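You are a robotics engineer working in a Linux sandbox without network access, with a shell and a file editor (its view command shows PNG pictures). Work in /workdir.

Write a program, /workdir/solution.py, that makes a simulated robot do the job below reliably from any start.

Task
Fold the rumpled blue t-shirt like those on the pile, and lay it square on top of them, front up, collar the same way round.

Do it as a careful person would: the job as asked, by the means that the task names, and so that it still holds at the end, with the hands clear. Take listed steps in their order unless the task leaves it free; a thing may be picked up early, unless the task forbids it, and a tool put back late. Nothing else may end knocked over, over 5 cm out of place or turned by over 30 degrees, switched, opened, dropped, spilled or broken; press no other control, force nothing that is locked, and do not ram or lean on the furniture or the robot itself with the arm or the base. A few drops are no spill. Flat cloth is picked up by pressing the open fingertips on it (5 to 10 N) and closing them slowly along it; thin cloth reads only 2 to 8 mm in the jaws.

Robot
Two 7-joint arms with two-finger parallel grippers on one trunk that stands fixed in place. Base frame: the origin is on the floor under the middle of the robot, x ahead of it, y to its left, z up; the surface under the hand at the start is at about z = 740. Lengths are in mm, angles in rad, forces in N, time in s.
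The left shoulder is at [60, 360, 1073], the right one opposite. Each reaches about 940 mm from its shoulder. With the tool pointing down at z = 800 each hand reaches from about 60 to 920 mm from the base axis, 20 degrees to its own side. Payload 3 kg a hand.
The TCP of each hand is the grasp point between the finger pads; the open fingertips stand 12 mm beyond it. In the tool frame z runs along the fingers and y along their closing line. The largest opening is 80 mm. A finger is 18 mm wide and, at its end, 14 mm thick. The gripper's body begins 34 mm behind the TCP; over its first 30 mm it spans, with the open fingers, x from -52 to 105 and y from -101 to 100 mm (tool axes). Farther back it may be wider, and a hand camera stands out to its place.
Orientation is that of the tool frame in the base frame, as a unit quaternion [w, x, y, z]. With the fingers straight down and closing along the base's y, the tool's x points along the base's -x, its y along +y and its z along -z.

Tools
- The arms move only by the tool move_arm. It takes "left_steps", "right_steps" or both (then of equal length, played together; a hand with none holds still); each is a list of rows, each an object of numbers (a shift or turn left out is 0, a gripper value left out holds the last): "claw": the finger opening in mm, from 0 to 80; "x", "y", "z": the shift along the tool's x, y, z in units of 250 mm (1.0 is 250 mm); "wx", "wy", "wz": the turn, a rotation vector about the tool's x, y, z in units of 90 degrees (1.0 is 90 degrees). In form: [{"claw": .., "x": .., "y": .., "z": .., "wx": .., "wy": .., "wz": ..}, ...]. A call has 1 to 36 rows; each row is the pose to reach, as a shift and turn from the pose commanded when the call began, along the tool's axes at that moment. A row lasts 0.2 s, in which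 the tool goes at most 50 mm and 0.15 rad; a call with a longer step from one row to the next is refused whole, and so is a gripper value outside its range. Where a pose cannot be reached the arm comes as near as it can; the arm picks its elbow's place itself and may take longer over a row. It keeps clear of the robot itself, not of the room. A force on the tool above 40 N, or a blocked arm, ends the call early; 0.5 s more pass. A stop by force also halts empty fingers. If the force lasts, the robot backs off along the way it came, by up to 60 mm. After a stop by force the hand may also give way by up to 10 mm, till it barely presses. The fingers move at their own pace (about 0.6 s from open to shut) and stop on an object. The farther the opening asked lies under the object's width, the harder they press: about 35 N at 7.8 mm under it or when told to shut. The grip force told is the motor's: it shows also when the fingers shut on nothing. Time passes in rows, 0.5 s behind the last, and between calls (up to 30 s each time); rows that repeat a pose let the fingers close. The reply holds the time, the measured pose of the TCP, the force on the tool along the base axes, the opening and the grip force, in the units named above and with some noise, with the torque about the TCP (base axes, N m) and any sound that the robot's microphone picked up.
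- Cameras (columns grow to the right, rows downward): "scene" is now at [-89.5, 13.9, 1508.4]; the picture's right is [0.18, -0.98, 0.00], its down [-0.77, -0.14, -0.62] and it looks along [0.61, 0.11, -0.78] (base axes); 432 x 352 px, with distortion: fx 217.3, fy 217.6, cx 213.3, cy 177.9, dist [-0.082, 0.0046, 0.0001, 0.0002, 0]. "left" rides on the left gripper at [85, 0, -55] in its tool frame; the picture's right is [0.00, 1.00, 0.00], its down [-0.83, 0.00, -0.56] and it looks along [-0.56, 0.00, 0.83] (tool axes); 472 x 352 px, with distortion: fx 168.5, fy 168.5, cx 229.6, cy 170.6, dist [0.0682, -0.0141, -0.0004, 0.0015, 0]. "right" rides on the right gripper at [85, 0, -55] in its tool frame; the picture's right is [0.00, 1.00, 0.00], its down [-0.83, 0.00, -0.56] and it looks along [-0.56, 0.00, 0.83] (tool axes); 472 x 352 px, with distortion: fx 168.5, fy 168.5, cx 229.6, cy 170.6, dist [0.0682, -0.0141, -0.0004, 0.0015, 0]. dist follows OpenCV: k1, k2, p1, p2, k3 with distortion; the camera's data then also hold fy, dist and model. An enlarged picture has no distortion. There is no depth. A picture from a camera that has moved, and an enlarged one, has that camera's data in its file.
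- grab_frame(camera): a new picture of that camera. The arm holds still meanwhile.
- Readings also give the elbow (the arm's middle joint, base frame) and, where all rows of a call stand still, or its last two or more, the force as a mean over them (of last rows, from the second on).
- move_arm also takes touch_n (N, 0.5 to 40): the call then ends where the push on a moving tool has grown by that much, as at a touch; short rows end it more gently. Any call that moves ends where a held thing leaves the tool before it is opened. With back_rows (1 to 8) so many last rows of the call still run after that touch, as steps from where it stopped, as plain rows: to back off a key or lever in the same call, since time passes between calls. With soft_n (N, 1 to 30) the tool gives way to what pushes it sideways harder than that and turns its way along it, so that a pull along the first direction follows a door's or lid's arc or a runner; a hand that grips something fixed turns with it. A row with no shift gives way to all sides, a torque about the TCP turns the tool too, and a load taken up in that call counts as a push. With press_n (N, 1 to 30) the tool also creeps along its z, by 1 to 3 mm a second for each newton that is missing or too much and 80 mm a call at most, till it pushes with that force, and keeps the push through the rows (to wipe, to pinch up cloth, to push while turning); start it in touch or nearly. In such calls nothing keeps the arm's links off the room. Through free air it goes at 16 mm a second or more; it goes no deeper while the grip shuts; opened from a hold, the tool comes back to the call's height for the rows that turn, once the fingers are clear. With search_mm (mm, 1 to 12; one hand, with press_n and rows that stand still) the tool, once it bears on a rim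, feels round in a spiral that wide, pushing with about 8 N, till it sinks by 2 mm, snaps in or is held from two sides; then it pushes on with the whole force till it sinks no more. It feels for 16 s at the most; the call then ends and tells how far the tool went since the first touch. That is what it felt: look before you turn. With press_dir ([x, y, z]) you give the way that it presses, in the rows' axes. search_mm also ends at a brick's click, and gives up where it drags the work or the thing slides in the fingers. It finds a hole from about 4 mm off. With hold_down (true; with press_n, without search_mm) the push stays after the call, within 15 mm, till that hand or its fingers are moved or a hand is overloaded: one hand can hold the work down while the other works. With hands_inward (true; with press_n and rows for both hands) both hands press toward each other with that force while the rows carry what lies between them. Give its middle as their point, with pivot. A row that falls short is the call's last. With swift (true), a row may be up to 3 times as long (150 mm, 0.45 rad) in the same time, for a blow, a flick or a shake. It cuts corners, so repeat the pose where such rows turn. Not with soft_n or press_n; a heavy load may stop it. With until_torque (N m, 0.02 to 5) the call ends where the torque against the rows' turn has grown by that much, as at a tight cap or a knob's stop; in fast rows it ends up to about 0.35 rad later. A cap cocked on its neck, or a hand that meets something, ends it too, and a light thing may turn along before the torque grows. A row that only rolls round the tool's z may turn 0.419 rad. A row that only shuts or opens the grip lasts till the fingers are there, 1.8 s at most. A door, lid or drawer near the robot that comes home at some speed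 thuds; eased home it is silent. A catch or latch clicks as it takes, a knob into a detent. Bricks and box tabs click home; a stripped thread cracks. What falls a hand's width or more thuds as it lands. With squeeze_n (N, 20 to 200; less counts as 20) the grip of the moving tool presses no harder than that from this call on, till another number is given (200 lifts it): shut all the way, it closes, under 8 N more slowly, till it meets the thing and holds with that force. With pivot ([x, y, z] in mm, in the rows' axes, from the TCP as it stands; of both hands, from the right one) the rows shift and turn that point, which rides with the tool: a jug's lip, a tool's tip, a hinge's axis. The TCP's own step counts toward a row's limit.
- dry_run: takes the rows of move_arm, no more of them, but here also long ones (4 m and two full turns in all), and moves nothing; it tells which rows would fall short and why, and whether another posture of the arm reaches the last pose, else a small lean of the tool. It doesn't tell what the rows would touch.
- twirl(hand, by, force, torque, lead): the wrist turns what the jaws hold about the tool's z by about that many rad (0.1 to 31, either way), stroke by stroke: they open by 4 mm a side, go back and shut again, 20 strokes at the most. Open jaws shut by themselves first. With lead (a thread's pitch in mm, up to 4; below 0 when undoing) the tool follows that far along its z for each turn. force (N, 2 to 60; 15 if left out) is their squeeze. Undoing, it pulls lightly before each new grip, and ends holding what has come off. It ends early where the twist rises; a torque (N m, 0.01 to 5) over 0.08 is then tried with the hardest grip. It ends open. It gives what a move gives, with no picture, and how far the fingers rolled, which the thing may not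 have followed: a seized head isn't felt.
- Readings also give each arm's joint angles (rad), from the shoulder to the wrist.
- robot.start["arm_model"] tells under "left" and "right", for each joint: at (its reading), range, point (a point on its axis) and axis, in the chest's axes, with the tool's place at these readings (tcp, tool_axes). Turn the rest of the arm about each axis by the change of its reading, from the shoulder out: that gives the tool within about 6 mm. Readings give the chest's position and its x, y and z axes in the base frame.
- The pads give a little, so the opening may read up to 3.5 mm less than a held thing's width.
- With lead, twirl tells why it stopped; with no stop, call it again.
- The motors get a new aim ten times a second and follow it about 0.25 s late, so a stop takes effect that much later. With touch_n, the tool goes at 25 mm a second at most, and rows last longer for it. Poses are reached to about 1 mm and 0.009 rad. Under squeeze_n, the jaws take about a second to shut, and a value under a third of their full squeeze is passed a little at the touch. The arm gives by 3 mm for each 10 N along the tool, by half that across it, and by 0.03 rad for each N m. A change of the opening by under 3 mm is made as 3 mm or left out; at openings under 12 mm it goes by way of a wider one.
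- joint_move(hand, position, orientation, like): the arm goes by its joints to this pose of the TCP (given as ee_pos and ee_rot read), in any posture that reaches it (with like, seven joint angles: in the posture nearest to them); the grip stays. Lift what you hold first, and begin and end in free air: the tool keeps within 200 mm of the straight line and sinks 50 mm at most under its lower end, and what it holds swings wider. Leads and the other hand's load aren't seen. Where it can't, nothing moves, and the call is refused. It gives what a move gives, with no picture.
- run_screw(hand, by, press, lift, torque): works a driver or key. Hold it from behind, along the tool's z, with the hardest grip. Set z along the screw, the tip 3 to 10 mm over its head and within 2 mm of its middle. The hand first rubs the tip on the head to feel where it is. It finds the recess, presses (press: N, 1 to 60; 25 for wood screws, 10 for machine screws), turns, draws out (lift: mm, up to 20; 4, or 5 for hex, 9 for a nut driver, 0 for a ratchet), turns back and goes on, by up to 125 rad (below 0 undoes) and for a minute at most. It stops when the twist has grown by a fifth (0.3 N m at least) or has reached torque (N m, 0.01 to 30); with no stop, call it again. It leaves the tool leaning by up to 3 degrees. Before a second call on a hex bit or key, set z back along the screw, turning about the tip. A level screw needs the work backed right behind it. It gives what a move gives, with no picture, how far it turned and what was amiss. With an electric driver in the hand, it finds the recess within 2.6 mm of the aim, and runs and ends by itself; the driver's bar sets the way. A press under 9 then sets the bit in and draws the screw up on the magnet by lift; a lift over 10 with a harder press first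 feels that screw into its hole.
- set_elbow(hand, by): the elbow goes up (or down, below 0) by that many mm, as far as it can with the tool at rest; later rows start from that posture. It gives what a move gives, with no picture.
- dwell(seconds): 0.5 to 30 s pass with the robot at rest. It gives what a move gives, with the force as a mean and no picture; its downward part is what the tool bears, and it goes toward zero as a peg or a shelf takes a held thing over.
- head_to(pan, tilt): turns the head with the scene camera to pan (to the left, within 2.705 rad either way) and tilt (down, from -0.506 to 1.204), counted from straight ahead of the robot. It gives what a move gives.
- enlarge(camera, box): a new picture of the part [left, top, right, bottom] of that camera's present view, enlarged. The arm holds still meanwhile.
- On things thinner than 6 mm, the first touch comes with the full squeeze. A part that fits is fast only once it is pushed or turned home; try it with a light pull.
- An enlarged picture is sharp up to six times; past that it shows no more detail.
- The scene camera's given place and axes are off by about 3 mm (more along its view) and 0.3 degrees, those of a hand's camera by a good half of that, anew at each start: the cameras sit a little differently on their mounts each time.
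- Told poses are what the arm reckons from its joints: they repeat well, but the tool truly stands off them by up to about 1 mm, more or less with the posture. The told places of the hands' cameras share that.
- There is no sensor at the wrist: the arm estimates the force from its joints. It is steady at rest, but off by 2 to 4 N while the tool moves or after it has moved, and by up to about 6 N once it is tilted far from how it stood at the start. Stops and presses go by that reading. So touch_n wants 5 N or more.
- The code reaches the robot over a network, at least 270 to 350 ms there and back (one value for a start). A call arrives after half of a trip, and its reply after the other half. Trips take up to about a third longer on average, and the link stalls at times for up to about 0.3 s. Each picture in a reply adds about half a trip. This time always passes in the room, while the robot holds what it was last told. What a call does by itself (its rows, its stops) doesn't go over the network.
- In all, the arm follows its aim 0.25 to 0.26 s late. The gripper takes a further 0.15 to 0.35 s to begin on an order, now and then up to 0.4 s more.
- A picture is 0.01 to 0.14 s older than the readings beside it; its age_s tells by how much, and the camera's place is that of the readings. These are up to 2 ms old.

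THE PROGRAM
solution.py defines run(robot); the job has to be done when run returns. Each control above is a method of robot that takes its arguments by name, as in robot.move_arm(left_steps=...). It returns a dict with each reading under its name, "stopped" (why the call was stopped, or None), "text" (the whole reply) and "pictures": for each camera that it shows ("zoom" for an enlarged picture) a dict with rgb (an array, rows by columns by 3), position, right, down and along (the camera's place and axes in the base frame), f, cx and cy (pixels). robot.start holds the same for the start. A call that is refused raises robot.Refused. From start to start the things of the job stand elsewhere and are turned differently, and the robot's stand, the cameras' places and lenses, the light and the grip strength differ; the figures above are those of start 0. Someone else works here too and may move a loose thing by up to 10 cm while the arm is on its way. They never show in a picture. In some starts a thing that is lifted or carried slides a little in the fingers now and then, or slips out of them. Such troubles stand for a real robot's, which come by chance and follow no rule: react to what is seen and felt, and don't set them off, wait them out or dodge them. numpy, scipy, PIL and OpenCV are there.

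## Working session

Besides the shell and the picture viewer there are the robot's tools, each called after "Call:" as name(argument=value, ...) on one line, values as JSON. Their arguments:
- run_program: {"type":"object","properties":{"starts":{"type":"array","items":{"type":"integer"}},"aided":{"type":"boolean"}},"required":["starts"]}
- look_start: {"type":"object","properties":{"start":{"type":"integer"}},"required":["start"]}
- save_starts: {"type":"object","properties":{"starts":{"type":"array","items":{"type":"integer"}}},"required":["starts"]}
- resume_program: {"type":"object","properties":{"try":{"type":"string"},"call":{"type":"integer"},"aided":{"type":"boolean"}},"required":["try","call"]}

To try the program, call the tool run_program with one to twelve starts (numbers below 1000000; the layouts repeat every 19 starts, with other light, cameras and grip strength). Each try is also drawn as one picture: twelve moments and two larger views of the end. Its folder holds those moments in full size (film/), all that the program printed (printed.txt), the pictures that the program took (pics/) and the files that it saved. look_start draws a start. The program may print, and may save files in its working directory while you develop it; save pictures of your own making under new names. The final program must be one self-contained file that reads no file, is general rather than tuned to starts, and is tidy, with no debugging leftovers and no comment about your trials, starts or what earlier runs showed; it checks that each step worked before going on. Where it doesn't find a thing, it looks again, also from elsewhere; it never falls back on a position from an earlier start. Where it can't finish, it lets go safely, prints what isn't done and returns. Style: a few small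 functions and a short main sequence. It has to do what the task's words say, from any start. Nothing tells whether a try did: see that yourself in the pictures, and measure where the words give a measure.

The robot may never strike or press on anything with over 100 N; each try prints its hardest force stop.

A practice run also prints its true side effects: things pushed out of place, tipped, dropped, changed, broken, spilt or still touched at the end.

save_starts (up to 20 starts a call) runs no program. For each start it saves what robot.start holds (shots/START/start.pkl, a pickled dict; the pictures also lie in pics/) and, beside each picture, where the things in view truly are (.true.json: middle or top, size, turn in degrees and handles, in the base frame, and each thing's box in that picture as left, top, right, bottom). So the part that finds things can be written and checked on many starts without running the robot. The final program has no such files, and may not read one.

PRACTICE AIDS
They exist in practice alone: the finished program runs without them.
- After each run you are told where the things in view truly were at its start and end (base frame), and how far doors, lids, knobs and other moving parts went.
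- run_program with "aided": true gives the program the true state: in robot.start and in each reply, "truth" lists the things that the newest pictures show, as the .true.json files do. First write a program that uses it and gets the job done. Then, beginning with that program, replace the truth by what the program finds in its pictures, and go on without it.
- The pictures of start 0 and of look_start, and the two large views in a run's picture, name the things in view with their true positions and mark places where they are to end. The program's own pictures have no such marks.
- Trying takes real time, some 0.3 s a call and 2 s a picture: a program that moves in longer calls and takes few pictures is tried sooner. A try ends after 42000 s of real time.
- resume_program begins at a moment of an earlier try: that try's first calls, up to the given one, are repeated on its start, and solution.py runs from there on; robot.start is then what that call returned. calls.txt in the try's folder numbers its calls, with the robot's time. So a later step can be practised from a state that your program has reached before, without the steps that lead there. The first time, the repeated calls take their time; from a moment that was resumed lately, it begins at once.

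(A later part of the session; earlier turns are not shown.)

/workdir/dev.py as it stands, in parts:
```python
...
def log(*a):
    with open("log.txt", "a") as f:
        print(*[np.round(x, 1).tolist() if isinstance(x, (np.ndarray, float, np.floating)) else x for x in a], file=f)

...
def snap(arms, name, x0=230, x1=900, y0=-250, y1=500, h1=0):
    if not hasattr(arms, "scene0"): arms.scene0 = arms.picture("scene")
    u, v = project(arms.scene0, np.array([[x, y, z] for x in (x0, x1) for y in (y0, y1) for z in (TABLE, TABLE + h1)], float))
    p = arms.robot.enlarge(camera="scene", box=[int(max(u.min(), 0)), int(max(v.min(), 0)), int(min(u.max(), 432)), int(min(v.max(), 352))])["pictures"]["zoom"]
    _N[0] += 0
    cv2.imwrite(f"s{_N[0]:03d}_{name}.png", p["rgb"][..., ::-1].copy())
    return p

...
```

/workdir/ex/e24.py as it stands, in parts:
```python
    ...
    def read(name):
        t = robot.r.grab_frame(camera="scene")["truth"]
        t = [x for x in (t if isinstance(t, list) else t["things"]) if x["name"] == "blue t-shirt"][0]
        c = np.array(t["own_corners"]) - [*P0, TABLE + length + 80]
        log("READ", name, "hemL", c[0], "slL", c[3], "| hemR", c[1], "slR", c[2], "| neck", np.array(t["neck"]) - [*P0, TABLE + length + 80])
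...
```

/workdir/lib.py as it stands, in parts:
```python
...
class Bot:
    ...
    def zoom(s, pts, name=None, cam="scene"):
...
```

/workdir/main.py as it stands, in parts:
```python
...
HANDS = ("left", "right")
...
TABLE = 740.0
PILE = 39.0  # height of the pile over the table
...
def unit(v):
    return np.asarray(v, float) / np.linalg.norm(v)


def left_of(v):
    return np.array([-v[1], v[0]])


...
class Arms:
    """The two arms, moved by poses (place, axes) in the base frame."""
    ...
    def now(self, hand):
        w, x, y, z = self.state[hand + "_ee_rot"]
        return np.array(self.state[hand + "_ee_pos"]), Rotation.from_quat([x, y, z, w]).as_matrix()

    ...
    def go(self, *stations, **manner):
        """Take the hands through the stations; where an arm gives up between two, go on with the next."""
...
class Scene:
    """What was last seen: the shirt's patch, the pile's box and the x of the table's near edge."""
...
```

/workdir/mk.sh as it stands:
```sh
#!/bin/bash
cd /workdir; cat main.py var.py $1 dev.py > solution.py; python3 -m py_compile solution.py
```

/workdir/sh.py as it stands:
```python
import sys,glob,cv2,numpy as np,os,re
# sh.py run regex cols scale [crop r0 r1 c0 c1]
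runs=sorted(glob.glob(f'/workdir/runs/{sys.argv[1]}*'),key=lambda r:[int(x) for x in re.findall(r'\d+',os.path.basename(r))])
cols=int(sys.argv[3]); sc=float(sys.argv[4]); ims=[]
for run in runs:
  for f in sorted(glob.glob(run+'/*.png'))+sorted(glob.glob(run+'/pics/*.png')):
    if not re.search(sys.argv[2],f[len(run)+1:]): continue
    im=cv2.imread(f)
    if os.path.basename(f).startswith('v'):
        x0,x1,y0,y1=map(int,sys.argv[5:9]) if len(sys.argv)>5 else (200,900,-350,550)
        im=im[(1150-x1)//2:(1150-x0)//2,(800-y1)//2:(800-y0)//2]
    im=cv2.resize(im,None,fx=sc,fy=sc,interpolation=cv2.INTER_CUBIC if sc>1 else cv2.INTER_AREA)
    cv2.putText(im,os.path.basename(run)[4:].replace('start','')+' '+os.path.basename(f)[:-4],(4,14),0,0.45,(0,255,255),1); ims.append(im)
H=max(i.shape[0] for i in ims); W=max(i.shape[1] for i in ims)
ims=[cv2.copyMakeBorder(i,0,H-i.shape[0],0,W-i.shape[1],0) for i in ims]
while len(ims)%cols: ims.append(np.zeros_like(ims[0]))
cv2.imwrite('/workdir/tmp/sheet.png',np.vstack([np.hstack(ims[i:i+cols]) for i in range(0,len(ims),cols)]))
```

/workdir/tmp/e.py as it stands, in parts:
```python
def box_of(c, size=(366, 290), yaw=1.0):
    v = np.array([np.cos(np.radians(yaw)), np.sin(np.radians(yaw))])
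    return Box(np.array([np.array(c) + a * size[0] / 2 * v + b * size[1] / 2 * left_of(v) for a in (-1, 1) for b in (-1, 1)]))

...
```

```bash
cd /workdir && cat runs/069*/log.txt | sed -E 's/truth.*(neck: [^]]*\]).*/\1/' | cut -c1-200; python3 sh.py 069 '^[sv]0' 3 1.3 280 780 -700 -250
```

```text
#1 dwell t=139.3/749 l[576,164,1175] F-1.1 o7.7 q[1.6,-0.6,-1.1,2.2,-0.6,0.9,-0.8] r[577,-36,1176] F0.4 o6.6 q[0.3,-0.1,0.3,2.0,-0.0,0.8,-1.0]
length 334.6 half 97.6 slant 6 [51.2, 45.1, 39.0, 32.8, 26.5, 20.3, 14.0, 7.6, 1.3, 0.0, 0.0, 0.0, 0.0, 0.0, 0.0]
#2 move_arm t=146.3/820 l[670,-349,1145] F1.9 o7.3 q[1.0,1.1,-0.2,0.7,0.3,0.1,-0.7] r[695,-554,1175] F0.2 o6.6 q[-0.2,0.2,-0.2,1.6,0.4,1.1,-2.2]
   neck: [725, -489, 798]
   neck: [723, -488, 798]
#5 move_arm t=152.8/901 l[389,-386,815] F1.9 o7.3 q[1.3,1.1,-0.2,1.1,0.4,0.7,-0.6] r[392,-584,814] F3.7 o6.8 q[-0.3,0.2,-0.3,2.6,0.5,0.5,-2.6]
#6 move_arm t=155.3/937 l[388,-386,815] F1.3 o24.2 q[1.3,1.1,-0.2,1.1,0.4,0.7,-0.6] r[392,-585,812] F3.1 o23.8 q[-0.3,0.2,-0.3,2.6,0.5,0.5,-2.6]
#7 move_arm t=158.2/971 l[351,-385,839] F-0.3 o44.0 q[1.3,1.0,-0.2,1.2,0.4,0.7,-0.6] r[355,-587,842] F2.6 o43.8 q[-0.3,0.0,-0.3,2.7,0.3,0.5,-2.5]
#8 move_arm t=159.5/984 l[359,-386,865] F-0.2 o44.0 q[1.2,1.0,-0.1,1.1,0.4,0.9,-0.7] r[363,-586,865] F2.1 o43.8 q[-0.3,0.0,-0.3,2.6,0.0,0.7,-2.3]
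#9 move_arm t=161.2/986 l[360,-386,865] F-0.3 o0.0 q[1.2,1.0,-0.1,1.1,0.4,0.9,-0.7] r[363,-586,865] F1.6 o0.0 q[-0.3,0.0,-0.3,2.6,0.0,0.7,-2.3]
#10 move_arm t=163.5/987 l[515,-379,1089] F1.4 o50.2 q[1.1,0.8,-0.2,1.0,0.4,0.8,-0.7] r[520,-584,1092] F2.3 o50.2 q[-0.2,-0.1,-0.3,2.1,0.1,1.2,-2.1]
#11 move_arm t=167.4/989 l[516,251,1123] F-2.2 o50.2 q[1.0,-0.2,-0.7,2.0,-0.0,1.5,0.3] r[587,-484,1124] F2.4 o50.2 q[-0.1,0.1,-0.1,1.8,-0.0,1.5,-0.2]
#12 move_arm t=168.7/990 l[517,251,1123] F-1.4 o50.2 q[1.0,-0.1,-0.7,2.0,-0.0,1.5,0.3] r[567,-484,1125] F1.7 o50.2 q[-0.1,0.0,-0.1,1.8,-0.0,1.5,-0.2]
   neck: [713, -486, 774]
```

View /workdir/tmp/sheet.png

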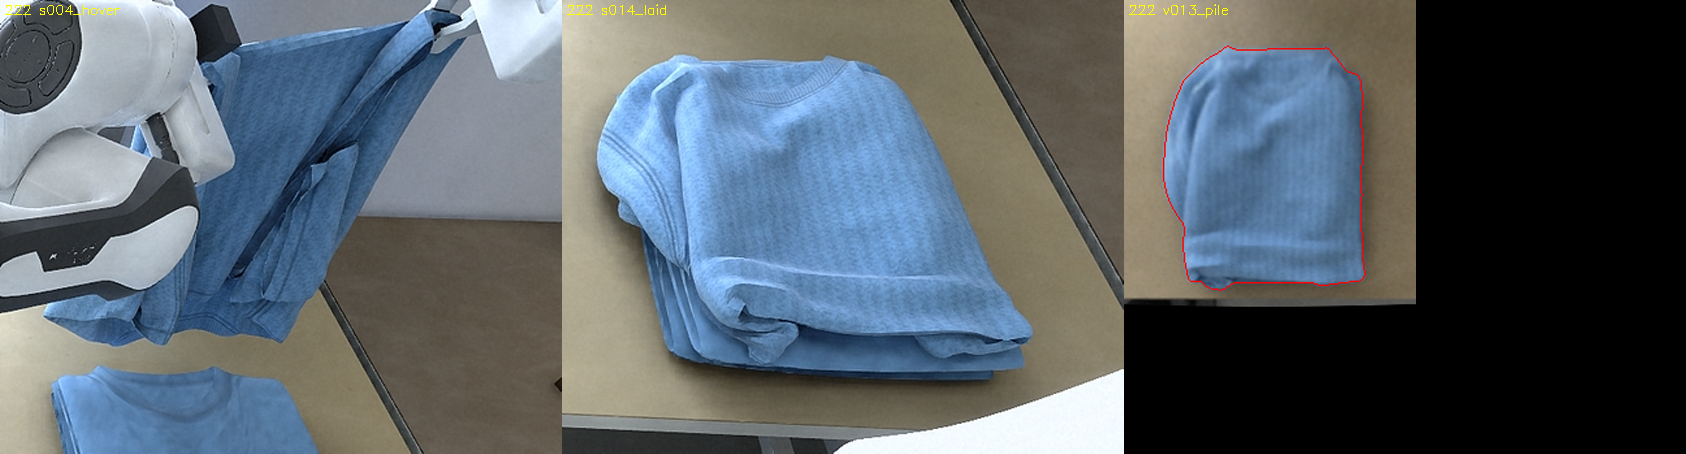

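```bash
cd /workdir && cat > ex/e71.py <<'EOF'

def run(robot):
    arms = Arms(robot); scene = Scene(arms)
    arms.state = robot.dwell(seconds=0.5)
    pile = scene.pile = box_of((519, -484), (358, 284)); v = pile.v; skew = -10.8
    tips = {h: arms.now(h)[0] + 12 * arms.now(h)[1][:, 2] for h in HANDS}
    mid = (tips["left"] + tips["right"]) / 2
    half = np.linalg.norm(tips["left"] - tips["right"]) / 2; length = mid[2] - TABLE - 90; hang = PILE + length + 20
    held = partial(packet_held, half)
    far = pile.middle + 174 * pile.v + (skew - 2) * pile.u
    def look(p, n):
        snap(arms, n, p[0] - 60, p[0] + 60, p[1] - 190, p[1] + 190, 440)
        zoom(arms, n, (0, 0, 472, 352))
    look(mid, "trail")
    for p, a in (((680, -100), 0), ((680, -300), 0), (far, 6)):
        arms.go(held(np.array(p), hang + 30, v, 20, slant=a), step=30, rest=2, ease=True)
        log({h: np.round(arms.now(h)[1][:, 2], 2) for h in HANDS})
        look(p, "at")
EOF
cat ex/base62.py ex/base70.py ex/e71.py > tmp/e.py; ./mk.sh tmp/e.py
```

```text
(no output)
```

Call:
resume_program(try="066_start222", call=66, aided=true)

```text
start 222: the program ran to its end; ended at 149 s after 10 calls; force stops 0; side effects: ln tee is still touched; picture: runs/070_start222/film.png
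truly, at the start (base frame, mm): blue t-shirt middle [622.0, -20.0, 751.0], its own corners (two of the hem, then the upper outer ends) [[361.0, 193.0, 742.0], [395.0, -247.0, 741.0], [778.0, -268.0, 763.0], [750.0, 222.0, 741.0]], the middle of its top edge [781.0, -23.0, 742.0], 56% lying open; folded blue t-shirt middle [524.0, -484.0, 769.0], turned -89.0 degrees; folded blue t-shirt middle [541.0, -479.0, 749.0], turned -91.0 degrees
truly, at the end (base frame, mm): blue t-shirt middle [673.0, -192.0, 1018.0], its own corners (two of the hem, then the upper outer ends) [[588.0, -130.0, 912.0], [658.0, -243.0, 915.0], [626.0, -298.0, 917.0], [626.0, -97.0, 931.0]], the middle of its top edge [708.0, -197.0, 812.0], 8% lying open
EXC Short('a hand fell 112 mm short of its place')
```

```bash
cd /workdir && cat runs/070*/log.txt | sed -E 's/truth.*(neck: [^]]*\]).*/\1/' | cut -c1-200; python3 sh.py 070 '^[s]0' 4 1.1; cp tmp/sheet.png tmp/a.png;  python3 sh.py 070 '^[z]0' 2 1.0
```

```text
#1 dwell t=139.3/50 l[576,164,1175] F-1.1 o7.7 q[1.6,-0.6,-1.1,2.2,-0.6,0.9,-0.8] r[577,-36,1176] F0.4 o6.6 q[0.3,-0.1,0.3,2.0,-0.0,0.8,-1.0]
   neck: [611, 74, 815]
   neck: [610, 74, 815]
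   neck: [610, 74, 815]
   neck: [610, 74, 815]
#6 move_arm t=145.1/110 l[674,1,1175] F-0.2 o7.7 q[2.7,-0.5,-1.9,1.6,-0.6,0.9,-0.7] r[677,-200,1176] F1.3 o6.6 q[0.2,0.0,0.1,1.9,0.1,0.8,-1.4]
{'left': array([ 0.34, -0.26, -0.9 ]), 'right': array([ 0.34,  0.17, -0.92])}
   neck: [710, -90, 814]
   neck: [710, -90, 814]
   neck: [710, -90, 814]
#10 move_arm t=149.2/154 l[673,-87,1174] F-0.7 o7.5 q[2.9,-1.0,-1.6,1.4,-1.2,1.2,-0.4] r[677,-311,1175] F0.1 o6.6 q[0.1,-0.0,-0.0,1.9,0.2,0.9,-1.7]
MISSED short , approached as far as the arm can: row 6 (row 6: joint 1 at its end (1 is at the shoulder); short by 29.0 mm and 0.0 ra
Traceback (most recent call last):
  File "solution.py", line 836, in run
    _run(Spy(robot))
    ~~~~^^^^^^^^^^^^
  File "solution.py", line 767, in run
    arms.go(held(np.array(p), hang + 30, v, 20, slant=a), step=30, rest=2, ease=True)
    ~~~~~~~^^^^^^^^^^^^^^^^^^^^^^^^^^^^^^^^^^^^^^^^^^^^^^^^^^^^^^^^^^^^^^^^^^^^^^^^^^
  File "solution.py", line 145, in go
    self.sweep(stations, **manner)
    ~~~~~~~~~~^^^^^^^^^^^^^^^^^^^^
  File "solution.py", line 163, in sweep
    self.play({h: t[i:i + ROWS] for h, t in tracks.items()}, [claw] * ROWS)
    ~~~~~~~~~^^^^^^^^^^^^^^^^^^^^^^^^^^^^^^^^^^^^^^^^^^^^^^^^^^^^^^^^^^^^^^
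  File "solution.py", line 140, in play
    require(miss < 25, stop or "a hand fell %.0f mm short of its place" % miss, Failed if stop else Short)
    ~~~~~~~^^^^^^^^^^^^^^^^^^^^^^^^^^^^^^^^^^^^^^^^^^^^^^^^^^^^^^^^^^^^^^^^^^^^^^^^^^^^^^^^^^^^^^^^^^^^^^^
  File "solution.py", line 42, in require
    raise error(otherwise)
<run_path>.Short: a hand fell 112 mm short of its place
```

View /workdir/tmp/a.png

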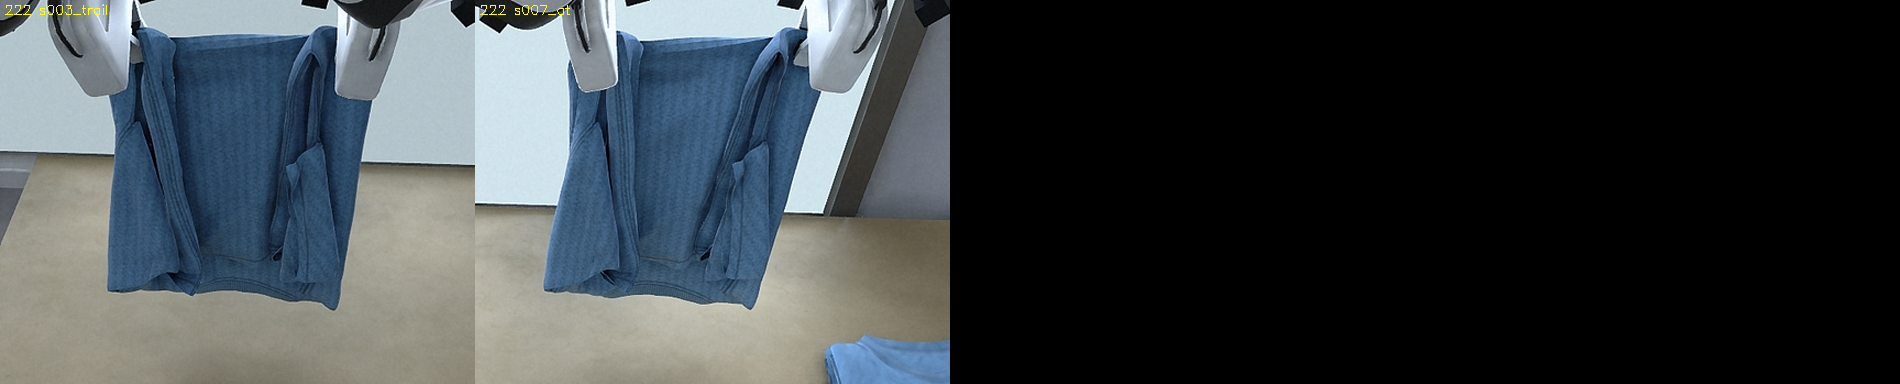

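View /workdir/tmp/sheet.png

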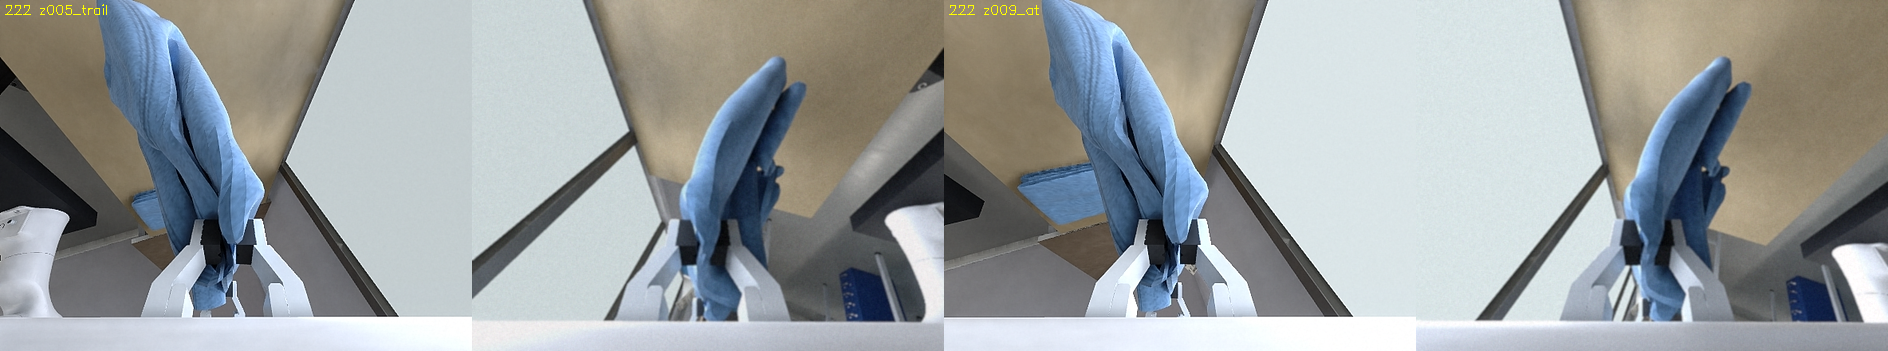

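```bash
cd /workdir && cat > ex/e72.py <<'EOF'

def run(robot):
    arms = Arms(robot); scene = Scene(arms)
    arms.state = robot.dwell(seconds=0.5)
    tips = {h: arms.now(h)[0] + 12 * arms.now(h)[1][:, 2] for h in HANDS}
    mid = (tips["left"] + tips["right"]) / 2; v = -left_of(unit((tips["left"] - tips["right"])[:2]))
    half = 97.6; length = 334.6; grip = mid[:2] + 4 * v
    held = partial(packet_held, half)
    def look(n):
        snap(arms, n, 300, 760, grip[1] - 190, grip[1] + 190, 380)
    def hanging(x, lift):
        return held(np.array([x, grip[1]]), length + lift, v, 20)
    look("clamped")
    rise = [held(grip - x * v, z, v, lean) for x, z, lean in ((15, 70, -20), (110, 250, -10), (70, length + 70, 0))]
    for st in rise + [hanging(750, 60), hanging(750, 10), hanging(660, -50), hanging(590, -50), hanging(580, 90)]:
        arms.go(st, step=35); look("r")
EOF
cat ex/base62.py ex/base70.py ex/e72.py > tmp/e.py; ./mk.sh tmp/e.py; python3 sh.py 065 'hover' 4 0.8; cp tmp/sheet.png tmp/a.png
```

```text
Traceback (most recent call last):
  File "/workdir/sh.py", line 14, in <module>
    H=max(i.shape[0] for i in ims); W=max(i.shape[1] for i in ims)
ValueError: max() iterable argument is empty
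```

Call:
resume_program(try="066_start222", call=64, aided=true)

```text
start 222: the program ran to its end; ended at 151 s after 19 calls; force stops 0; side effects: ln tee is still touched; picture: runs/071_start222/film.png
truly, at the start (base frame, mm): blue t-shirt middle [622.0, -20.0, 751.0], its own corners (two of the hem, then the upper outer ends) [[361.0, 193.0, 742.0], [395.0, -247.0, 741.0], [778.0, -268.0, 763.0], [750.0, 222.0, 741.0]], the middle of its top edge [781.0, -23.0, 742.0], 56% lying open; folded blue t-shirt middle [524.0, -484.0, 769.0], turned -89.0 degrees; folded blue t-shirt middle [541.0, -479.0, 749.0], turned -91.0 degrees
truly, at the end (base frame, mm): blue t-shirt middle [574.0, 75.0, 1020.0], its own corners (two of the hem, then the upper outer ends) [[506.0, 121.0, 908.0], [557.0, 33.0, 924.0], [523.0, -16.0, 919.0], [536.0, 157.0, 936.0]], the middle of its top edge [611.0, 75.0, 815.0], 8% lying open
```

```bash
cd /workdir && cat runs/071*/log.txt | grep -v truth | cut -c1-200; python3 sh.py 071 '^[s]0' 5 0.95
```

```text
#1 dwell t=130.9/583 l[661,162,769] F-0.8 o8.6 q[2.6,-1.2,-2.2,1.6,-0.6,1.1,-1.0] r[662,-32,768] F2.8 o6.8 q[0.3,1.0,0.2,1.4,0.1,1.0,-1.2]
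#4 move_arm t=133.4/616 l[650,164,820] F-2.6 o8.4 q[2.5,-1.1,-2.1,1.7,-0.6,1.1,-1.0] r[652,-35,821] F0.8 o6.6 q[0.3,0.9,0.2,1.4,0.1,1.1,-1.2]
#6 move_arm t=136.2/647 l[554,165,1001] F-2.6 o8.4 q[2.0,-0.7,-1.6,2.1,-0.4,1.1,-0.9] r[556,-37,1002] F2.6 o6.6 q[0.2,0.2,0.3,1.9,0.2,1.0,-1.2]
#8 move_arm t=138.7/675 l[592,164,1158] F-0.8 o8.1 q[1.9,-0.6,-1.4,1.9,-0.4,1.2,-0.9] r[592,-36,1156] F-0.1 o6.6 q[0.2,0.1,0.3,1.7,0.1,1.2,-1.1]
#10 move_arm t=141.1/706 l[744,165,1145] F0.5 o7.7 q[2.4,-0.7,-1.8,1.6,-0.6,0.9,-0.9] r[747,-36,1147] F1.1 o6.6 q[0.3,0.4,0.2,1.4,-0.1,0.9,-1.1]
#12 move_arm t=143.1/730 l[745,165,1095] F-1.3 o7.7 q[2.4,-0.7,-1.9,1.7,-0.7,0.8,-0.9] r[747,-35,1096] F0.8 o6.6 q[0.3,0.5,0.2,1.5,-0.1,0.8,-1.1]
#14 move_arm t=145.4/757 l[655,167,1035] F0.0 o7.7 q[2.1,-0.6,-1.7,2.1,-0.7,0.6,-0.8] r[656,-35,1036] F0.3 o6.6 q[0.3,0.3,0.2,2.0,-0.1,0.5,-1.0]
#16 move_arm t=147.4/781 l[586,164,1035] F-0.6 o7.7 q[1.8,-0.5,-1.5,2.4,-0.7,0.5,-0.7] r[587,-36,1034] F-1.2 o6.6 q[0.3,0.1,0.3,2.2,-0.1,0.5,-0.9]
#18 move_arm t=149.9/808 l[574,164,1177] F-0.8 o7.7 q[1.6,-0.6,-1.1,2.2,-0.6,0.9,-0.8] r[576,-36,1177] F0.6 o6.6 q[0.3,-0.1,0.3,2.0,-0.0,0.8,-1.0]
```

View /workdir/tmp/sheet.png

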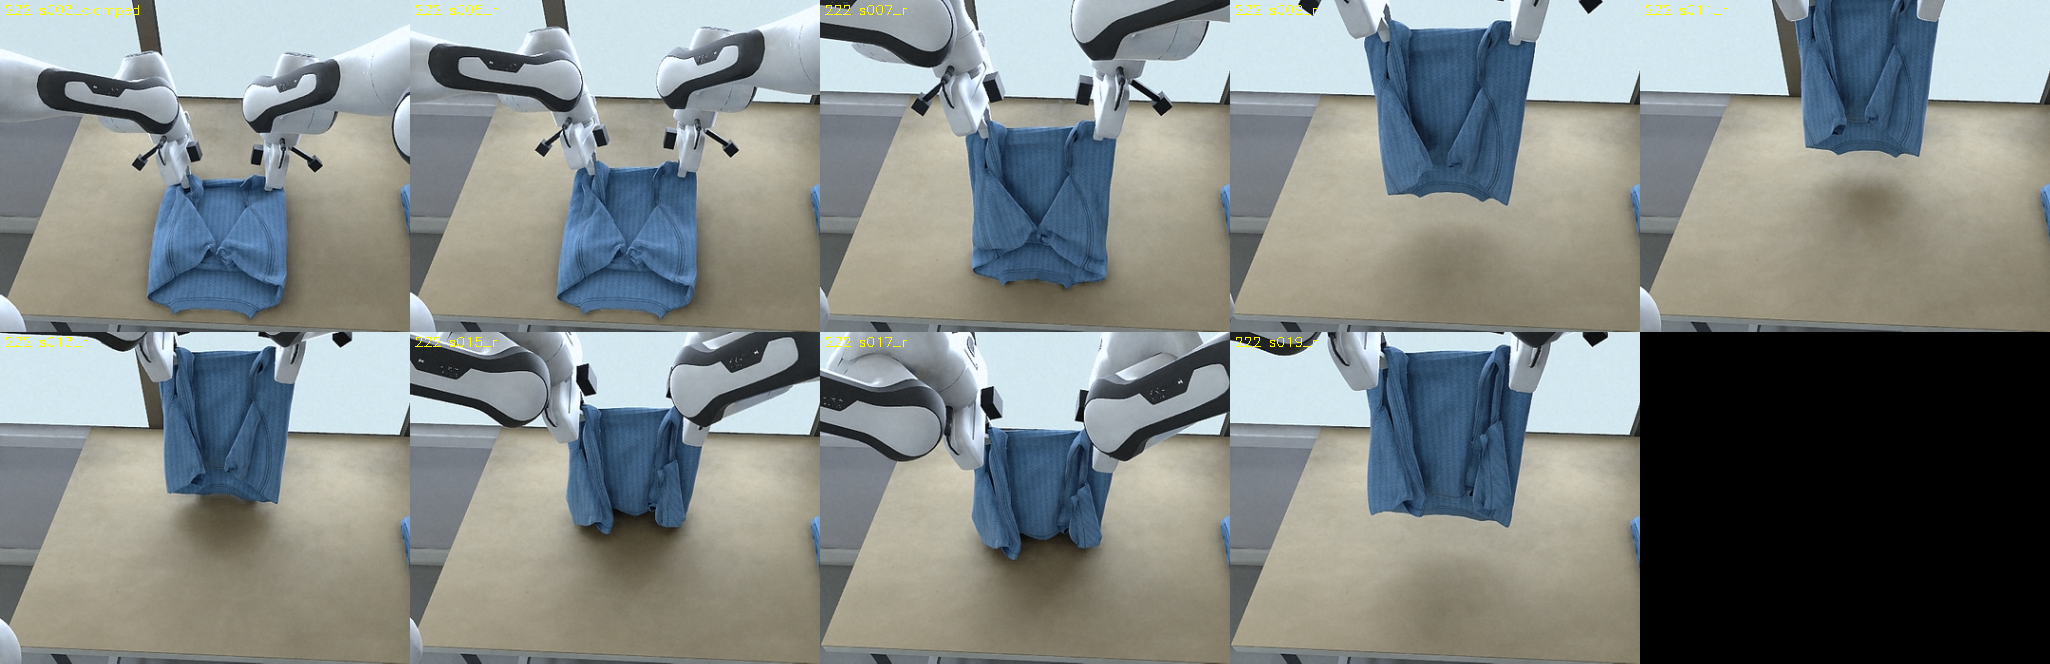

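View /workdir/tmp/a.png

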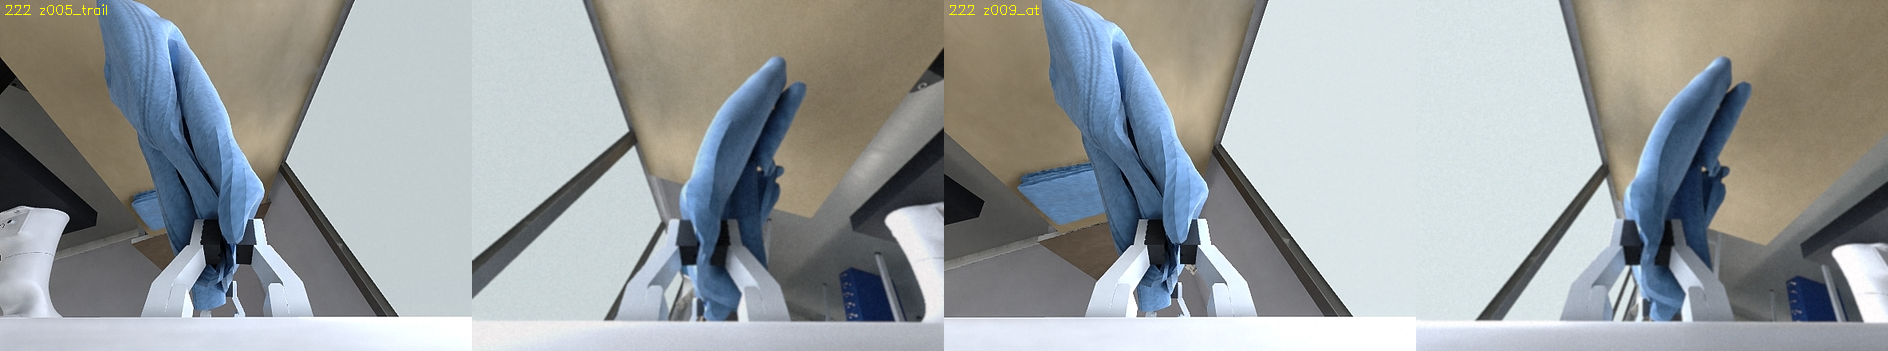

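```bash
cd /workdir && python3 - <<'EOF'
import glob,re
for r in sorted(glob.glob('runs/0[4-6]*/log.txt')):
    L=open(r).read().split('\n')
    idx=[k for k,l in enumerate(L) if l.startswith('length') and 'far' in l]
    if not idx: continue
    i=idx[-1]
    calls=[l for l in L[:i] if l.startswith('#')][-1:]+[l for l in L[i:] if l.startswith('#')][:4]
    q=[re.search(r'q(\[[^]]*\])',c).group(1) for c in calls]
    t=[float(re.search(r't=([\d.]+)',c).group(1)) for c in calls]
    if len(q)<5: continue
    print(r.split('/')[1], eval(q[0])[:3], eval(q[2])[:3], eval(q[3])[:3], [round(b-a,1) for a,b in zip(t,t[1:])])
EOF
for r in runs/063* runs/066*; do python3 - $r <<'EOF'
import sys
t=[float(l.split()[1]) for l in open(sys.argv[1]+'/calls.txt')]
k=[l.split()[-1] for l in open(sys.argv[1]+'/calls.txt')]
g=[i for i in range(len(k)) if k[i]=='grab_frame']
i=g[-3]
print(sys.argv[1][5:],[round(t[j+1]-t[j],1) for j in range(i+3,i+7)],end='; ')
EOF
done
```

```text
041_start10 [-0.0, 1.0, 0.3] [0.6, 0.8, 0.4] [0.7, 1.1, 0.1] [3.4, 3.1, 2.0, 6.5]
041_start17 [0.1, 0.7, 0.2] [0.8, 0.8, 0.3] [0.9, 1.0, 0.0] [3.5, 3.5, 2.2, 6.5]
041_start2 [-0.1, 1.0, 0.3] [-0.2, -0.3, 0.4] [0.5, 0.9, 0.4] [4.8, 3.3, 4.8, 6.3]
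041_start22 [0.2, 0.8, 0.1] [0.2, -0.6, 0.2] [0.8, 1.0, 0.1] [4.9, 3.4, 5.4, 6.9]
041_start24 [0.2, 0.8, 0.0] [0.8, 0.8, 0.2] [0.8, 0.8, 0.1] [3.3, 3.1, 1.8, 6.4]
041_start39 [0.1, 0.7, 0.0] [0.6, 0.6, 0.4] [0.6, 0.7, 0.3] [3.5, 3.0, 1.9, 6.6]
041_start51 [0.1, 0.9, 0.1] [0.1, -0.5, 0.2] [0.7, 1.2, 0.3] [4.8, 3.3, 5.1, 6.4]
041_start70 [0.2, 0.9, 0.1] [0.8, 0.8, 0.2] [0.9, 1.1, -0.0] [3.5, 3.3, 2.0, 6.4]
041_start8 [0.3, 0.7, -0.1] [0.3, -0.7, 0.1] [0.6, 0.8, 0.4] [5.0, 3.3, 5.0, 6.4]
044_start0 [0.2, 0.7, -0.1] [0.3, -0.3, -0.1] [0.7, 0.8, 0.1] [5.4, 3.2, 6.1, 6.9]
044_start1 [0.3, 0.7, -0.3] [0.4, -0.3, -0.2] [0.8, 0.7, 0.0] [5.2, 3.3, 6.2, 6.4]
044_start10 [-0.1, 1.0, 0.3] [-0.2, -0.3, 0.4] [0.6, 1.0, 0.2] [4.9, 3.2, 5.7, 6.5]
044_start13 [0.1, 0.9, 0.1] [0.1, -0.3, 0.2] [0.8, 1.2, 0.1] [5.0, 3.2, 5.6, 6.2]
044_start14 [0.1, 0.7, 0.0] [0.1, -0.3, 0.1] [0.6, 0.7, 0.3] [5.2, 3.4, 5.2, 6.3]
044_start15 [0.2, 0.8, 0.1] [0.1, -0.3, 0.2] [0.8, 1.0, -0.0] [5.1, 3.2, 5.9, 6.2]
044_start17 [0.1, 0.7, 0.1] [0.1, -0.3, 0.2] [0.9, 1.0, 0.0] [5.3, 3.3, 5.9, 6.6]
044_start3 [0.1, 0.7, 0.2] [0.0, -0.3, 0.2] [0.8, 1.1, 0.1] [5.3, 3.2, 6.0, 6.3]
044_start4 [0.3, 0.7, -0.0] [0.2, -0.2, 0.1] [0.8, 0.8, 0.1] [5.4, 3.3, 5.6, 6.7]
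044_start7 [0.2, 0.8, 0.1] [0.2, -0.2, 0.2] [0.7, 0.8, 0.2] [5.2, 3.4, 5.2, 6.2]
050_start114 [2.6, -1.2, -2.1] [1.6, -0.7, -1.1] [1.0, 0.9, -0.4] [5.1, 3.3, 6.6, 6.4]
050_start117 [0.1, 0.7, 0.2] [0.1, -0.3, 0.2] [0.8, 1.0, 0.1] [5.3, 3.3, 6.1, 6.6]
050_start118 [0.2, 0.7, -0.0] [0.3, -0.3, 0.0] [0.8, 0.9, 0.2] [5.3, 3.2, 5.4, 6.3]
050_start120 [0.1, 0.7, 0.1] [0.1, -0.3, 0.2] [0.7, 0.8, 0.3] [5.4, 3.3, 5.3, 6.6]
050_start123 [0.2, 0.7, -0.0] [0.2, -0.3, 0.1] [0.7, 0.8, 0.2] [5.3, 3.2, 5.3, 6.1]
050_start127 [-0.0, 0.9, 0.3] [-0.1, -0.3, 0.4] [0.8, 1.1, 0.2] [5.1, 3.3, 6.3, 6.1]
050_start128 [0.1, 0.7, 0.0] [0.1, -0.3, 0.1] [0.6, 0.7, 0.3] [5.2, 3.2, 5.3, 6.5]
050_start129 [0.0, 0.9, 0.3] [-0.1, -0.3, 0.4] [0.8, 1.0, 0.1] [5.0, 3.2, 5.7, 6.2]
050_start13 [0.2, 0.8, 0.0] [0.3, -0.2, 0.1] [0.9, 1.1, -0.1] [5.2, 3.2, 5.6, 6.1]
050_start131 [0.1, 0.7, 0.2] [0.0, -0.3, 0.3] [0.9, 1.1, 0.0] [5.3, 3.5, 5.9, 6.7]
050_start2 [-0.0, 1.0, 0.2] [-0.1, -0.3, 0.3] [0.6, 1.0, 0.2] [4.8, 3.3, 5.7, 6.3]
050_start8 [0.1, 0.7, 0.1] [0.1, -0.3, 0.2] [0.7, 0.8, 0.3] [5.3, 3.3, 5.2, 6.5]
053_start13 [0.2, 0.8, 0.0] [0.2, -0.2, 0.1] [0.9, 1.1, -0.1] [5.0, 3.2, 5.8, 6.2]
055_start10 [-0.0, 1.0, 0.3] [-0.1, -0.3, 0.4] [0.6, 1.1, 0.2] [4.9, 3.3, 5.6, 6.3]
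055_start114 [0.1, 0.8, 0.0] [0.1, -0.3, 0.1] [0.7, 0.8, 0.2] [5.1, 3.3, 5.4, 6.3]
055_start117 [0.1, 0.8, 0.2] [0.1, -0.2, 0.3] [0.9, 1.1, 0.1] [5.2, 3.3, 5.9, 6.5]
055_start12 [0.1, 0.7, 0.2] [0.1, -0.3, 0.2] [0.9, 1.1, -0.0] [6.3, 3.3, 5.9, 6.6]
055_start123 [0.1, 0.8, 0.1] [0.1, -0.3, 0.2] [0.7, 0.8, 0.3] [5.2, 3.2, 5.2, 6.2]
055_start13 [0.2, 0.8, 0.0] [0.3, -0.2, 0.0] [0.9, 1.1, -0.1] [5.3, 3.2, 5.6, 6.1]
055_start18 [0.1, 0.8, 0.2] [0.0, -0.3, 0.3] [0.8, 0.8, 0.2] [5.3, 3.2, 5.5, 6.5]
055_start32 [2.6, -1.2, -2.2] [1.5, -0.6, -1.1] [1.0, 1.1, -0.2] [5.0, 3.3, 7.1, 6.3]
055_start5 [0.2, 0.8, 0.0] [0.2, -0.3, 0.1] [0.8, 0.8, 0.2] [5.3, 3.2, 5.4, 6.2]
055_start51 [0.0, 0.9, 0.2] [-0.0, -0.3, 0.3] [0.8, 1.1, 0.2] [5.0, 3.3, 5.7, 6.4]
060_start0 [0.1, 0.9, 0.2] [0.0, -0.3, 0.3] [0.6, 0.9, 0.3] [5.0, 3.2, 5.2, 6.3]
060_start1 [0.1, 0.7, 0.0] [0.1, -0.3, 0.1] [0.6, 0.8, 0.3] [5.3, 3.4, 5.2, 6.5]
060_start116 [-0.0, 1.0, 0.3] [-0.1, -0.3, 0.4] [0.6, 1.1, 0.2] [4.9, 3.3, 5.5, 6.5]
060_start12 [0.1, 0.7, 0.2] [0.1, -0.2, 0.2] [0.8, 1.1, 0.1] [5.5, 3.4, 5.7, 6.4]
060_start13 [2.6, -1.2, -2.1] [1.7, -0.7, -1.2] [1.0, 1.1, -0.3] [5.2, 3.2, 7.2, 6.2]
060_start15 [0.6, 0.9, -0.4] [0.9, -0.3, -0.5] [1.0, 1.1, -0.3] [5.1, 3.2, 5.7, 6.5]
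060_start16 [0.2, 0.8, 0.1] [0.1, -0.2, 0.2] [0.7, 0.9, 0.2] [5.2, 3.2, 5.4, 6.2]
060_start18 [0.2, 0.7, 0.1] [0.1, -0.3, 0.2] [0.8, 0.9, 0.2] [5.3, 3.3, 5.5, 6.3]
060_start2 [-0.0, 1.0, 0.3] [-0.1, -0.3, 0.4] [0.7, 1.1, 0.1] [4.9, 3.3, 5.7, 6.3]
060_start3 [0.1, 0.7, 0.1] [0.1, -0.3, 0.2] [0.9, 1.1, 0.0] [5.2, 3.2, 5.9, 6.2]
060_start32 [2.6, -1.2, -2.2] [1.6, -0.6, -1.1] [1.0, 1.1, -0.3] [5.0, 3.2, 7.0, 6.2]
060_start7 [0.1, 0.8, 0.2] [0.1, -0.2, 0.2] [0.7, 0.9, 0.2] [5.3, 3.2, 5.3, 6.2]
063_start200 [4.9, 3.2, 5.7, 5.2]; 063_start201 [6.0, 3.2, 5.6, 5.3]; 063_start202 [5.5, 3.2, 5.7, 5.5]; 063_start203 [5.2, 3.3, 5.7, 5.3]; 063_start204 [5.2, 3.4, 5.4, 5.5]; 063_start205 [5.1, 3.3, 5.4, 5.4]; 063_start206 [5.3, 3.5, 5.2, 5.4]; 063_start207 [5.2, 3.2, 5.8, 5.2]; 063_start208 [5.3, 3.2, 5.3, 5.4]; 063_start209 [5.0, 3.2, 6.4, 5.2]; 063_start210 [5.3, 3.2, 5.4, 5.4]; 063_start211 [4.9, 3.2, 5.6, 5.3]; 066_start212 [5.2, 3.3, 5.9, 5.5]; 066_start213 [5.3, 3.3, 5.6, 5.3]; 066_start214 [5.3, 3.2, 5.5, 5.3]; 066_start215 [5.2, 3.2, 5.2, 5.3]; 066_start216 [5.3, 3.3, 5.7, 5.2]; 066_start217 [5.3, 3.2, 5.5, 5.5]; 066_start218 [5.3, 3.2, 5.2, 5.4]; 066_start219 [5.0, 3.3, 5.7, 5.4]; 066_start220 [5.4, 3.3, 6.4, 5.2]; 066_start221 [5.5, 3.2, 5.7, 5.3]; 066_start222 [5.1, 3.2, 7.3, 5.3]; 066_start223 [5.3, 3.4, 5.2, 5.5]; 
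```

```bash
cd /workdir && python3 - <<'EOF'
import glob,re
for r in ['050_start114','055_start32','060_start13','060_start32','060_start15','055_start13','060_start0']:
    L=open('runs/'+r+'/log.txt').read().split('\n')
    i=[k for k,l in enumerate(L) if l.startswith('length') and 'far' in l][-1]
    calls=[l for l in L[:i] if l.startswith('#')][-9:]
    print(r)
    for c in calls: print('   ',c.split()[1],re.search(r' l(\[[^]]*\])',c).group(1),re.search(r'q(\[[^]]*\])',c).group(1))
EOF
```

```text
050_start114
    move_arm [437,69,832] [2.0,0.7,-1.1,2.4,0.6,0.5,1.3]
    move_arm [437,292,952] [2.5,0.5,-2.3,2.7,0.5,0.8,-0.2]
    move_arm [566,293,1125] [2.2,-0.0,-2.0,1.9,0.0,1.5,0.1]
    joint_move [564,293,1126] [1.7,0.0,-1.5,1.9,0.0,1.5,0.1]
    move_arm [564,293,1126] [1.7,0.0,-1.5,1.9,0.0,1.5,0.1]
    move_arm [694,182,870] [2.5,-1.0,-2.0,1.7,-0.7,1.0,-1.0]
    move_arm [693,181,762] [2.6,-1.2,-2.2,1.6,-0.8,0.9,-1.0]
    move_arm [669,179,760] [2.6,-1.2,-2.2,1.6,-0.7,1.1,-1.0]
    move_arm [667,179,768] [2.6,-1.2,-2.1,1.6,-0.7,1.1,-1.0]
055_start32
    move_arm [420,68,831] [2.0,0.6,-1.1,2.5,0.5,0.5,1.4]
    move_arm [419,270,952] [2.6,0.5,-2.2,2.8,0.6,0.8,-0.2]
    move_arm [556,271,1125] [2.1,0.0,-2.0,1.9,0.0,1.5,0.1]
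    joint_move [556,271,1126] [2.1,0.0,-2.0,1.9,0.0,1.5,0.1]
    move_arm [557,270,1125] [2.1,0.0,-2.0,1.9,0.0,1.5,0.1]
    move_arm [684,180,867] [2.5,-1.0,-2.1,1.8,-0.6,0.9,-1.0]
    move_arm [685,180,762] [2.6,-1.1,-2.3,1.7,-0.7,0.8,-1.0]
    move_arm [661,178,760] [2.6,-1.2,-2.2,1.6,-0.6,1.0,-1.1]
    move_arm [658,178,768] [2.6,-1.2,-2.2,1.6,-0.6,1.0,-1.1]
060_start13
    move_arm [429,53,833] [1.9,0.6,-1.1,2.4,0.4,0.5,1.4]
    move_arm [428,270,952] [2.5,0.5,-2.2,2.7,0.5,0.8,-0.1]
    move_arm [554,268,1126] [2.2,0.0,-2.0,1.9,0.1,1.5,0.1]
    joint_move [555,269,1127] [1.8,0.0,-1.6,1.9,0.0,1.5,0.2]
    move_arm [555,269,1127] [1.8,0.0,-1.6,1.9,0.0,1.5,0.2]
    move_arm [682,157,868] [2.5,-1.1,-2.0,1.7,-0.7,1.0,-1.0]
    move_arm [684,157,761] [2.6,-1.2,-2.2,1.6,-0.8,0.9,-1.0]
    move_arm [661,157,762] [2.6,-1.2,-2.1,1.6,-0.7,1.1,-1.0]
    move_arm [659,157,769] [2.6,-1.2,-2.1,1.6,-0.7,1.1,-1.0]
060_start32
    move_arm [429,46,832] [2.0,0.7,-1.1,2.4,0.5,0.5,1.4]
    move_arm [430,270,953] [2.5,0.5,-2.2,2.7,0.5,0.8,-0.2]
    move_arm [559,268,1125] [2.2,-0.0,-2.0,1.9,0.0,1.5,0.2]
    joint_move [559,268,1125] [2.2,-0.0,-2.0,1.9,0.0,1.5,0.2]
    move_arm [559,268,1125] [2.2,-0.0,-2.0,1.9,0.0,1.5,0.2]
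    move_arm [685,164,869] [2.5,-0.9,-2.1,1.7,-0.6,0.9,-1.0]
    move_arm [684,163,761] [2.6,-1.1,-2.3,1.7,-0.7,0.8,-1.0]
    move_arm [660,161,760] [2.6,-1.2,-2.2,1.6,-0.6,1.0,-1.1]
    move_arm [659,162,767] [2.6,-1.2,-2.2,1.6,-0.6,1.0,-1.1]
060_start15
    move_arm [428,56,832] [2.2,1.0,-1.2,2.4,1.0,0.7,1.1]
    move_arm [429,270,952] [2.4,0.6,-2.1,2.7,0.7,0.9,-0.3]
    move_arm [559,270,1125] [1.9,-0.0,-1.7,1.9,0.0,1.5,0.2]
    joint_move [559,270,1125] [1.3,0.0,-1.1,1.9,0.0,1.5,0.2]
    move_arm [559,270,1125] [1.3,0.0,-1.1,1.9,0.0,1.5,0.2]
    move_arm [690,171,868] [0.7,0.7,-0.6,1.7,0.8,1.0,-1.8]
    move_arm [690,171,762] [0.6,0.9,-0.5,1.6,0.9,0.9,-1.9]
    move_arm [668,169,759] [0.6,0.9,-0.4,1.6,0.8,1.1,-1.8]
    move_arm [665,169,765] [0.6,0.9,-0.4,1.6,0.8,1.1,-1.8]
055_start13
    move_arm [421,51,832] [1.9,0.6,-1.0,2.5,0.4,0.5,1.5]
    move_arm [420,269,952] [2.6,0.5,-2.3,2.8,0.5,0.8,-0.2]
    move_arm [552,270,1126] [2.2,0.0,-2.0,1.9,0.1,1.5,0.1]
    joint_move [553,270,1126] [0.5,-0.0,-0.3,1.9,0.0,1.5,0.2]
    move_arm [553,270,1126] [0.5,-0.0,-0.3,1.9,0.0,1.5,0.2]
    move_arm [681,155,868] [0.3,0.6,-0.0,1.8,0.4,0.9,-1.6]
    move_arm [682,154,762] [0.3,0.8,0.0,1.7,0.4,0.7,-1.7]
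    move_arm [658,153,759] [0.3,0.8,0.0,1.6,0.4,1.0,-1.6]
    move_arm [655,154,766] [0.2,0.8,0.0,1.6,0.4,1.0,-1.6]
060_start0
    move_arm [440,34,831] [1.9,0.7,-1.0,2.4,0.5,0.5,1.4]
    move_arm [439,287,953] [2.5,0.4,-2.3,2.7,0.5,0.8,-0.2]
    move_arm [586,288,1126] [2.3,-0.1,-2.1,1.8,-0.1,1.5,0.2]
    joint_move [586,288,1125] [0.2,0.1,-0.1,1.8,0.0,1.5,0.1]
    move_arm [586,288,1126] [0.2,0.1,-0.1,1.8,0.0,1.5,0.1]
    move_arm [700,182,869] [0.1,0.6,0.2,1.7,0.3,0.9,-1.5]
    move_arm [700,183,762] [0.1,0.8,0.2,1.7,0.3,0.7,-1.6]
    move_arm [676,180,760] [0.1,0.9,0.2,1.6,0.2,1.0,-1.5]
    move_arm [674,180,767] [0.1,0.9,0.2,1.6,0.2,1.0,-1.5]
```

```bash
cd /workdir && cat runs/071*/log.txt | sed -E 's/truth.*(neck: [^]]*\]).*/\1/' | cut -c1-60; cat tmp/curl.py; ls runs | cut -c1-3 | uniq -c | tr '\n' ' '; ls ex/e4*.py ex/e5*.py; grep -l "trail\|hanging(" ex/*.py
```

```text
#1 dwell t=130.9/583 l[661,162,769] F-0.8 o8.6 q[2.6,-1.2,-2
   neck: [334, 71, 742]
#4 move_arm t=133.4/616 l[650,164,820] F-2.6 o8.4 q[2.5,-1.1
   neck: [334, 71, 742]
#6 move_arm t=136.2/647 l[554,165,1001] F-2.6 o8.4 q[2.0,-0.
   neck: [403, 72, 747]
#8 move_arm t=138.7/675 l[592,164,1158] F-0.8 o8.1 q[1.9,-0.
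   neck: [594, 73, 800]
#10 move_arm t=141.1/706 l[744,165,1145] F0.5 o7.7 q[2.4,-0.
   neck: [748, 71, 787]
#12 move_arm t=143.1/730 l[745,165,1095] F-1.3 o7.7 q[2.4,-0
   neck: [757, 74, 742]
#14 move_arm t=145.4/757 l[655,167,1035] F0.0 o7.7 q[2.1,-0.
   neck: [748, 71, 742]
#16 move_arm t=147.4/781 l[586,164,1035] F-0.6 o7.7 q[1.8,-0
   neck: [711, 75, 742]
#18 move_arm t=149.9/808 l[574,164,1177] F-0.8 o7.7 q[1.6,-0
   neck: [607, 75, 815]
import sys, glob, json, re, numpy as np, cv2
runs=sys.argv[1:]; sys.argv=['','x','x']; src=open('/workdir/tmp/end47.py').read().split('tiles=[]')[0]; exec(src.replace('final_047','final_063'))
K=0.7; rows=[]
for r in runs:
    d=f'/workdir/runs/{r}/pics/'
    sc=sorted(glob.glob(d+'*_scene.png')); L=sorted(glob.glob(d+'*_left.png'))
    hi=[p for p in L if json.load(open(p[:-4]+'.json'))['position'][2]>1150 and not p.endswith('000_left.png')]
    if r==runs[0]: print([p[-13:] for p in sc],[p[-12:] for p in hi])
    p=load(hi[1]); c=np.array([p['position'][0]-40,p['position'][1]-200])
    t=[rect(load(sc[2]),c,3)]+[rect(load(x),c,10) for x in hi[1:4]]
    t=[x[int(230*K):] for x in t]; im=np.hstack(t).copy(); cv2.putText(im,r,(5,15),0,0.5,(255,255,255),1); rows.append(im)
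Image.fromarray(np.vstack(rows)).save('/workdir/tmp/out.png')
      1 003       1 004       2 005      12 006       6 007      12 008       1 009       1 010       1 011      12 012      12 013       1 014       1 015       1 016       1 017       1 018       1 019       1 020      12 021      12 022       1 023       1 024       1 025      12 027      12 028      12 029      12 030      12 031       1 032       1 033       1 034       1 035       1 036       1 037       1 038       1 039       1 040      12 041       1 042       1 043      12 044       1 045       1 046      12 047       1 048       1 049      12 050       1 051       1 052       1 053       1 054      12 055       1 056       1 057       1 058       1 059      12 060       1 061       1 062      12 063       1 064       8 065      12 066       1 067       1 068       1 069       1 070       1 071 ex/e4.py
ex/e40.py
ex/e41.py
ex/e42.py
ex/e43.py
ex/e44.py
ex/e45.py
ex/e46.py
ex/e47.py
ex/e47b.py
ex/e48.py
ex/e49.py
ex/e5.py
ex/e50.py
ex/e51.py
ex/base70.py
ex/e70.py
ex/e71.py
ex/e72.py
ex/final_047.py
ex/final_063.py
ex/final_066.py
ex/main_047.py
ex/main_055.py
ex/main_063.py
ex/main_066.py
```

```bash
cd /workdir && python3 tmp/stages.py 066 tmp/out.png 212 213 214 215 217 218 221 223
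```

```text
212 skew 0.9 len 377 w 274 v 0.3
213 skew 7.3 len 369 w 275 v -2.2
214 skew 3.0 len 376 w 264 v -0.5
215 skew 2.3 len 369 w 273 v -2.3
217 skew 8.3 len 378 w 266 v -0.8
218 skew -1.9 len 382 w 260 v -2.1
221 skew -2.7 len 378 w 274 v -2.1
223 skew -2.5 len 370 w 271 v -2.7
```

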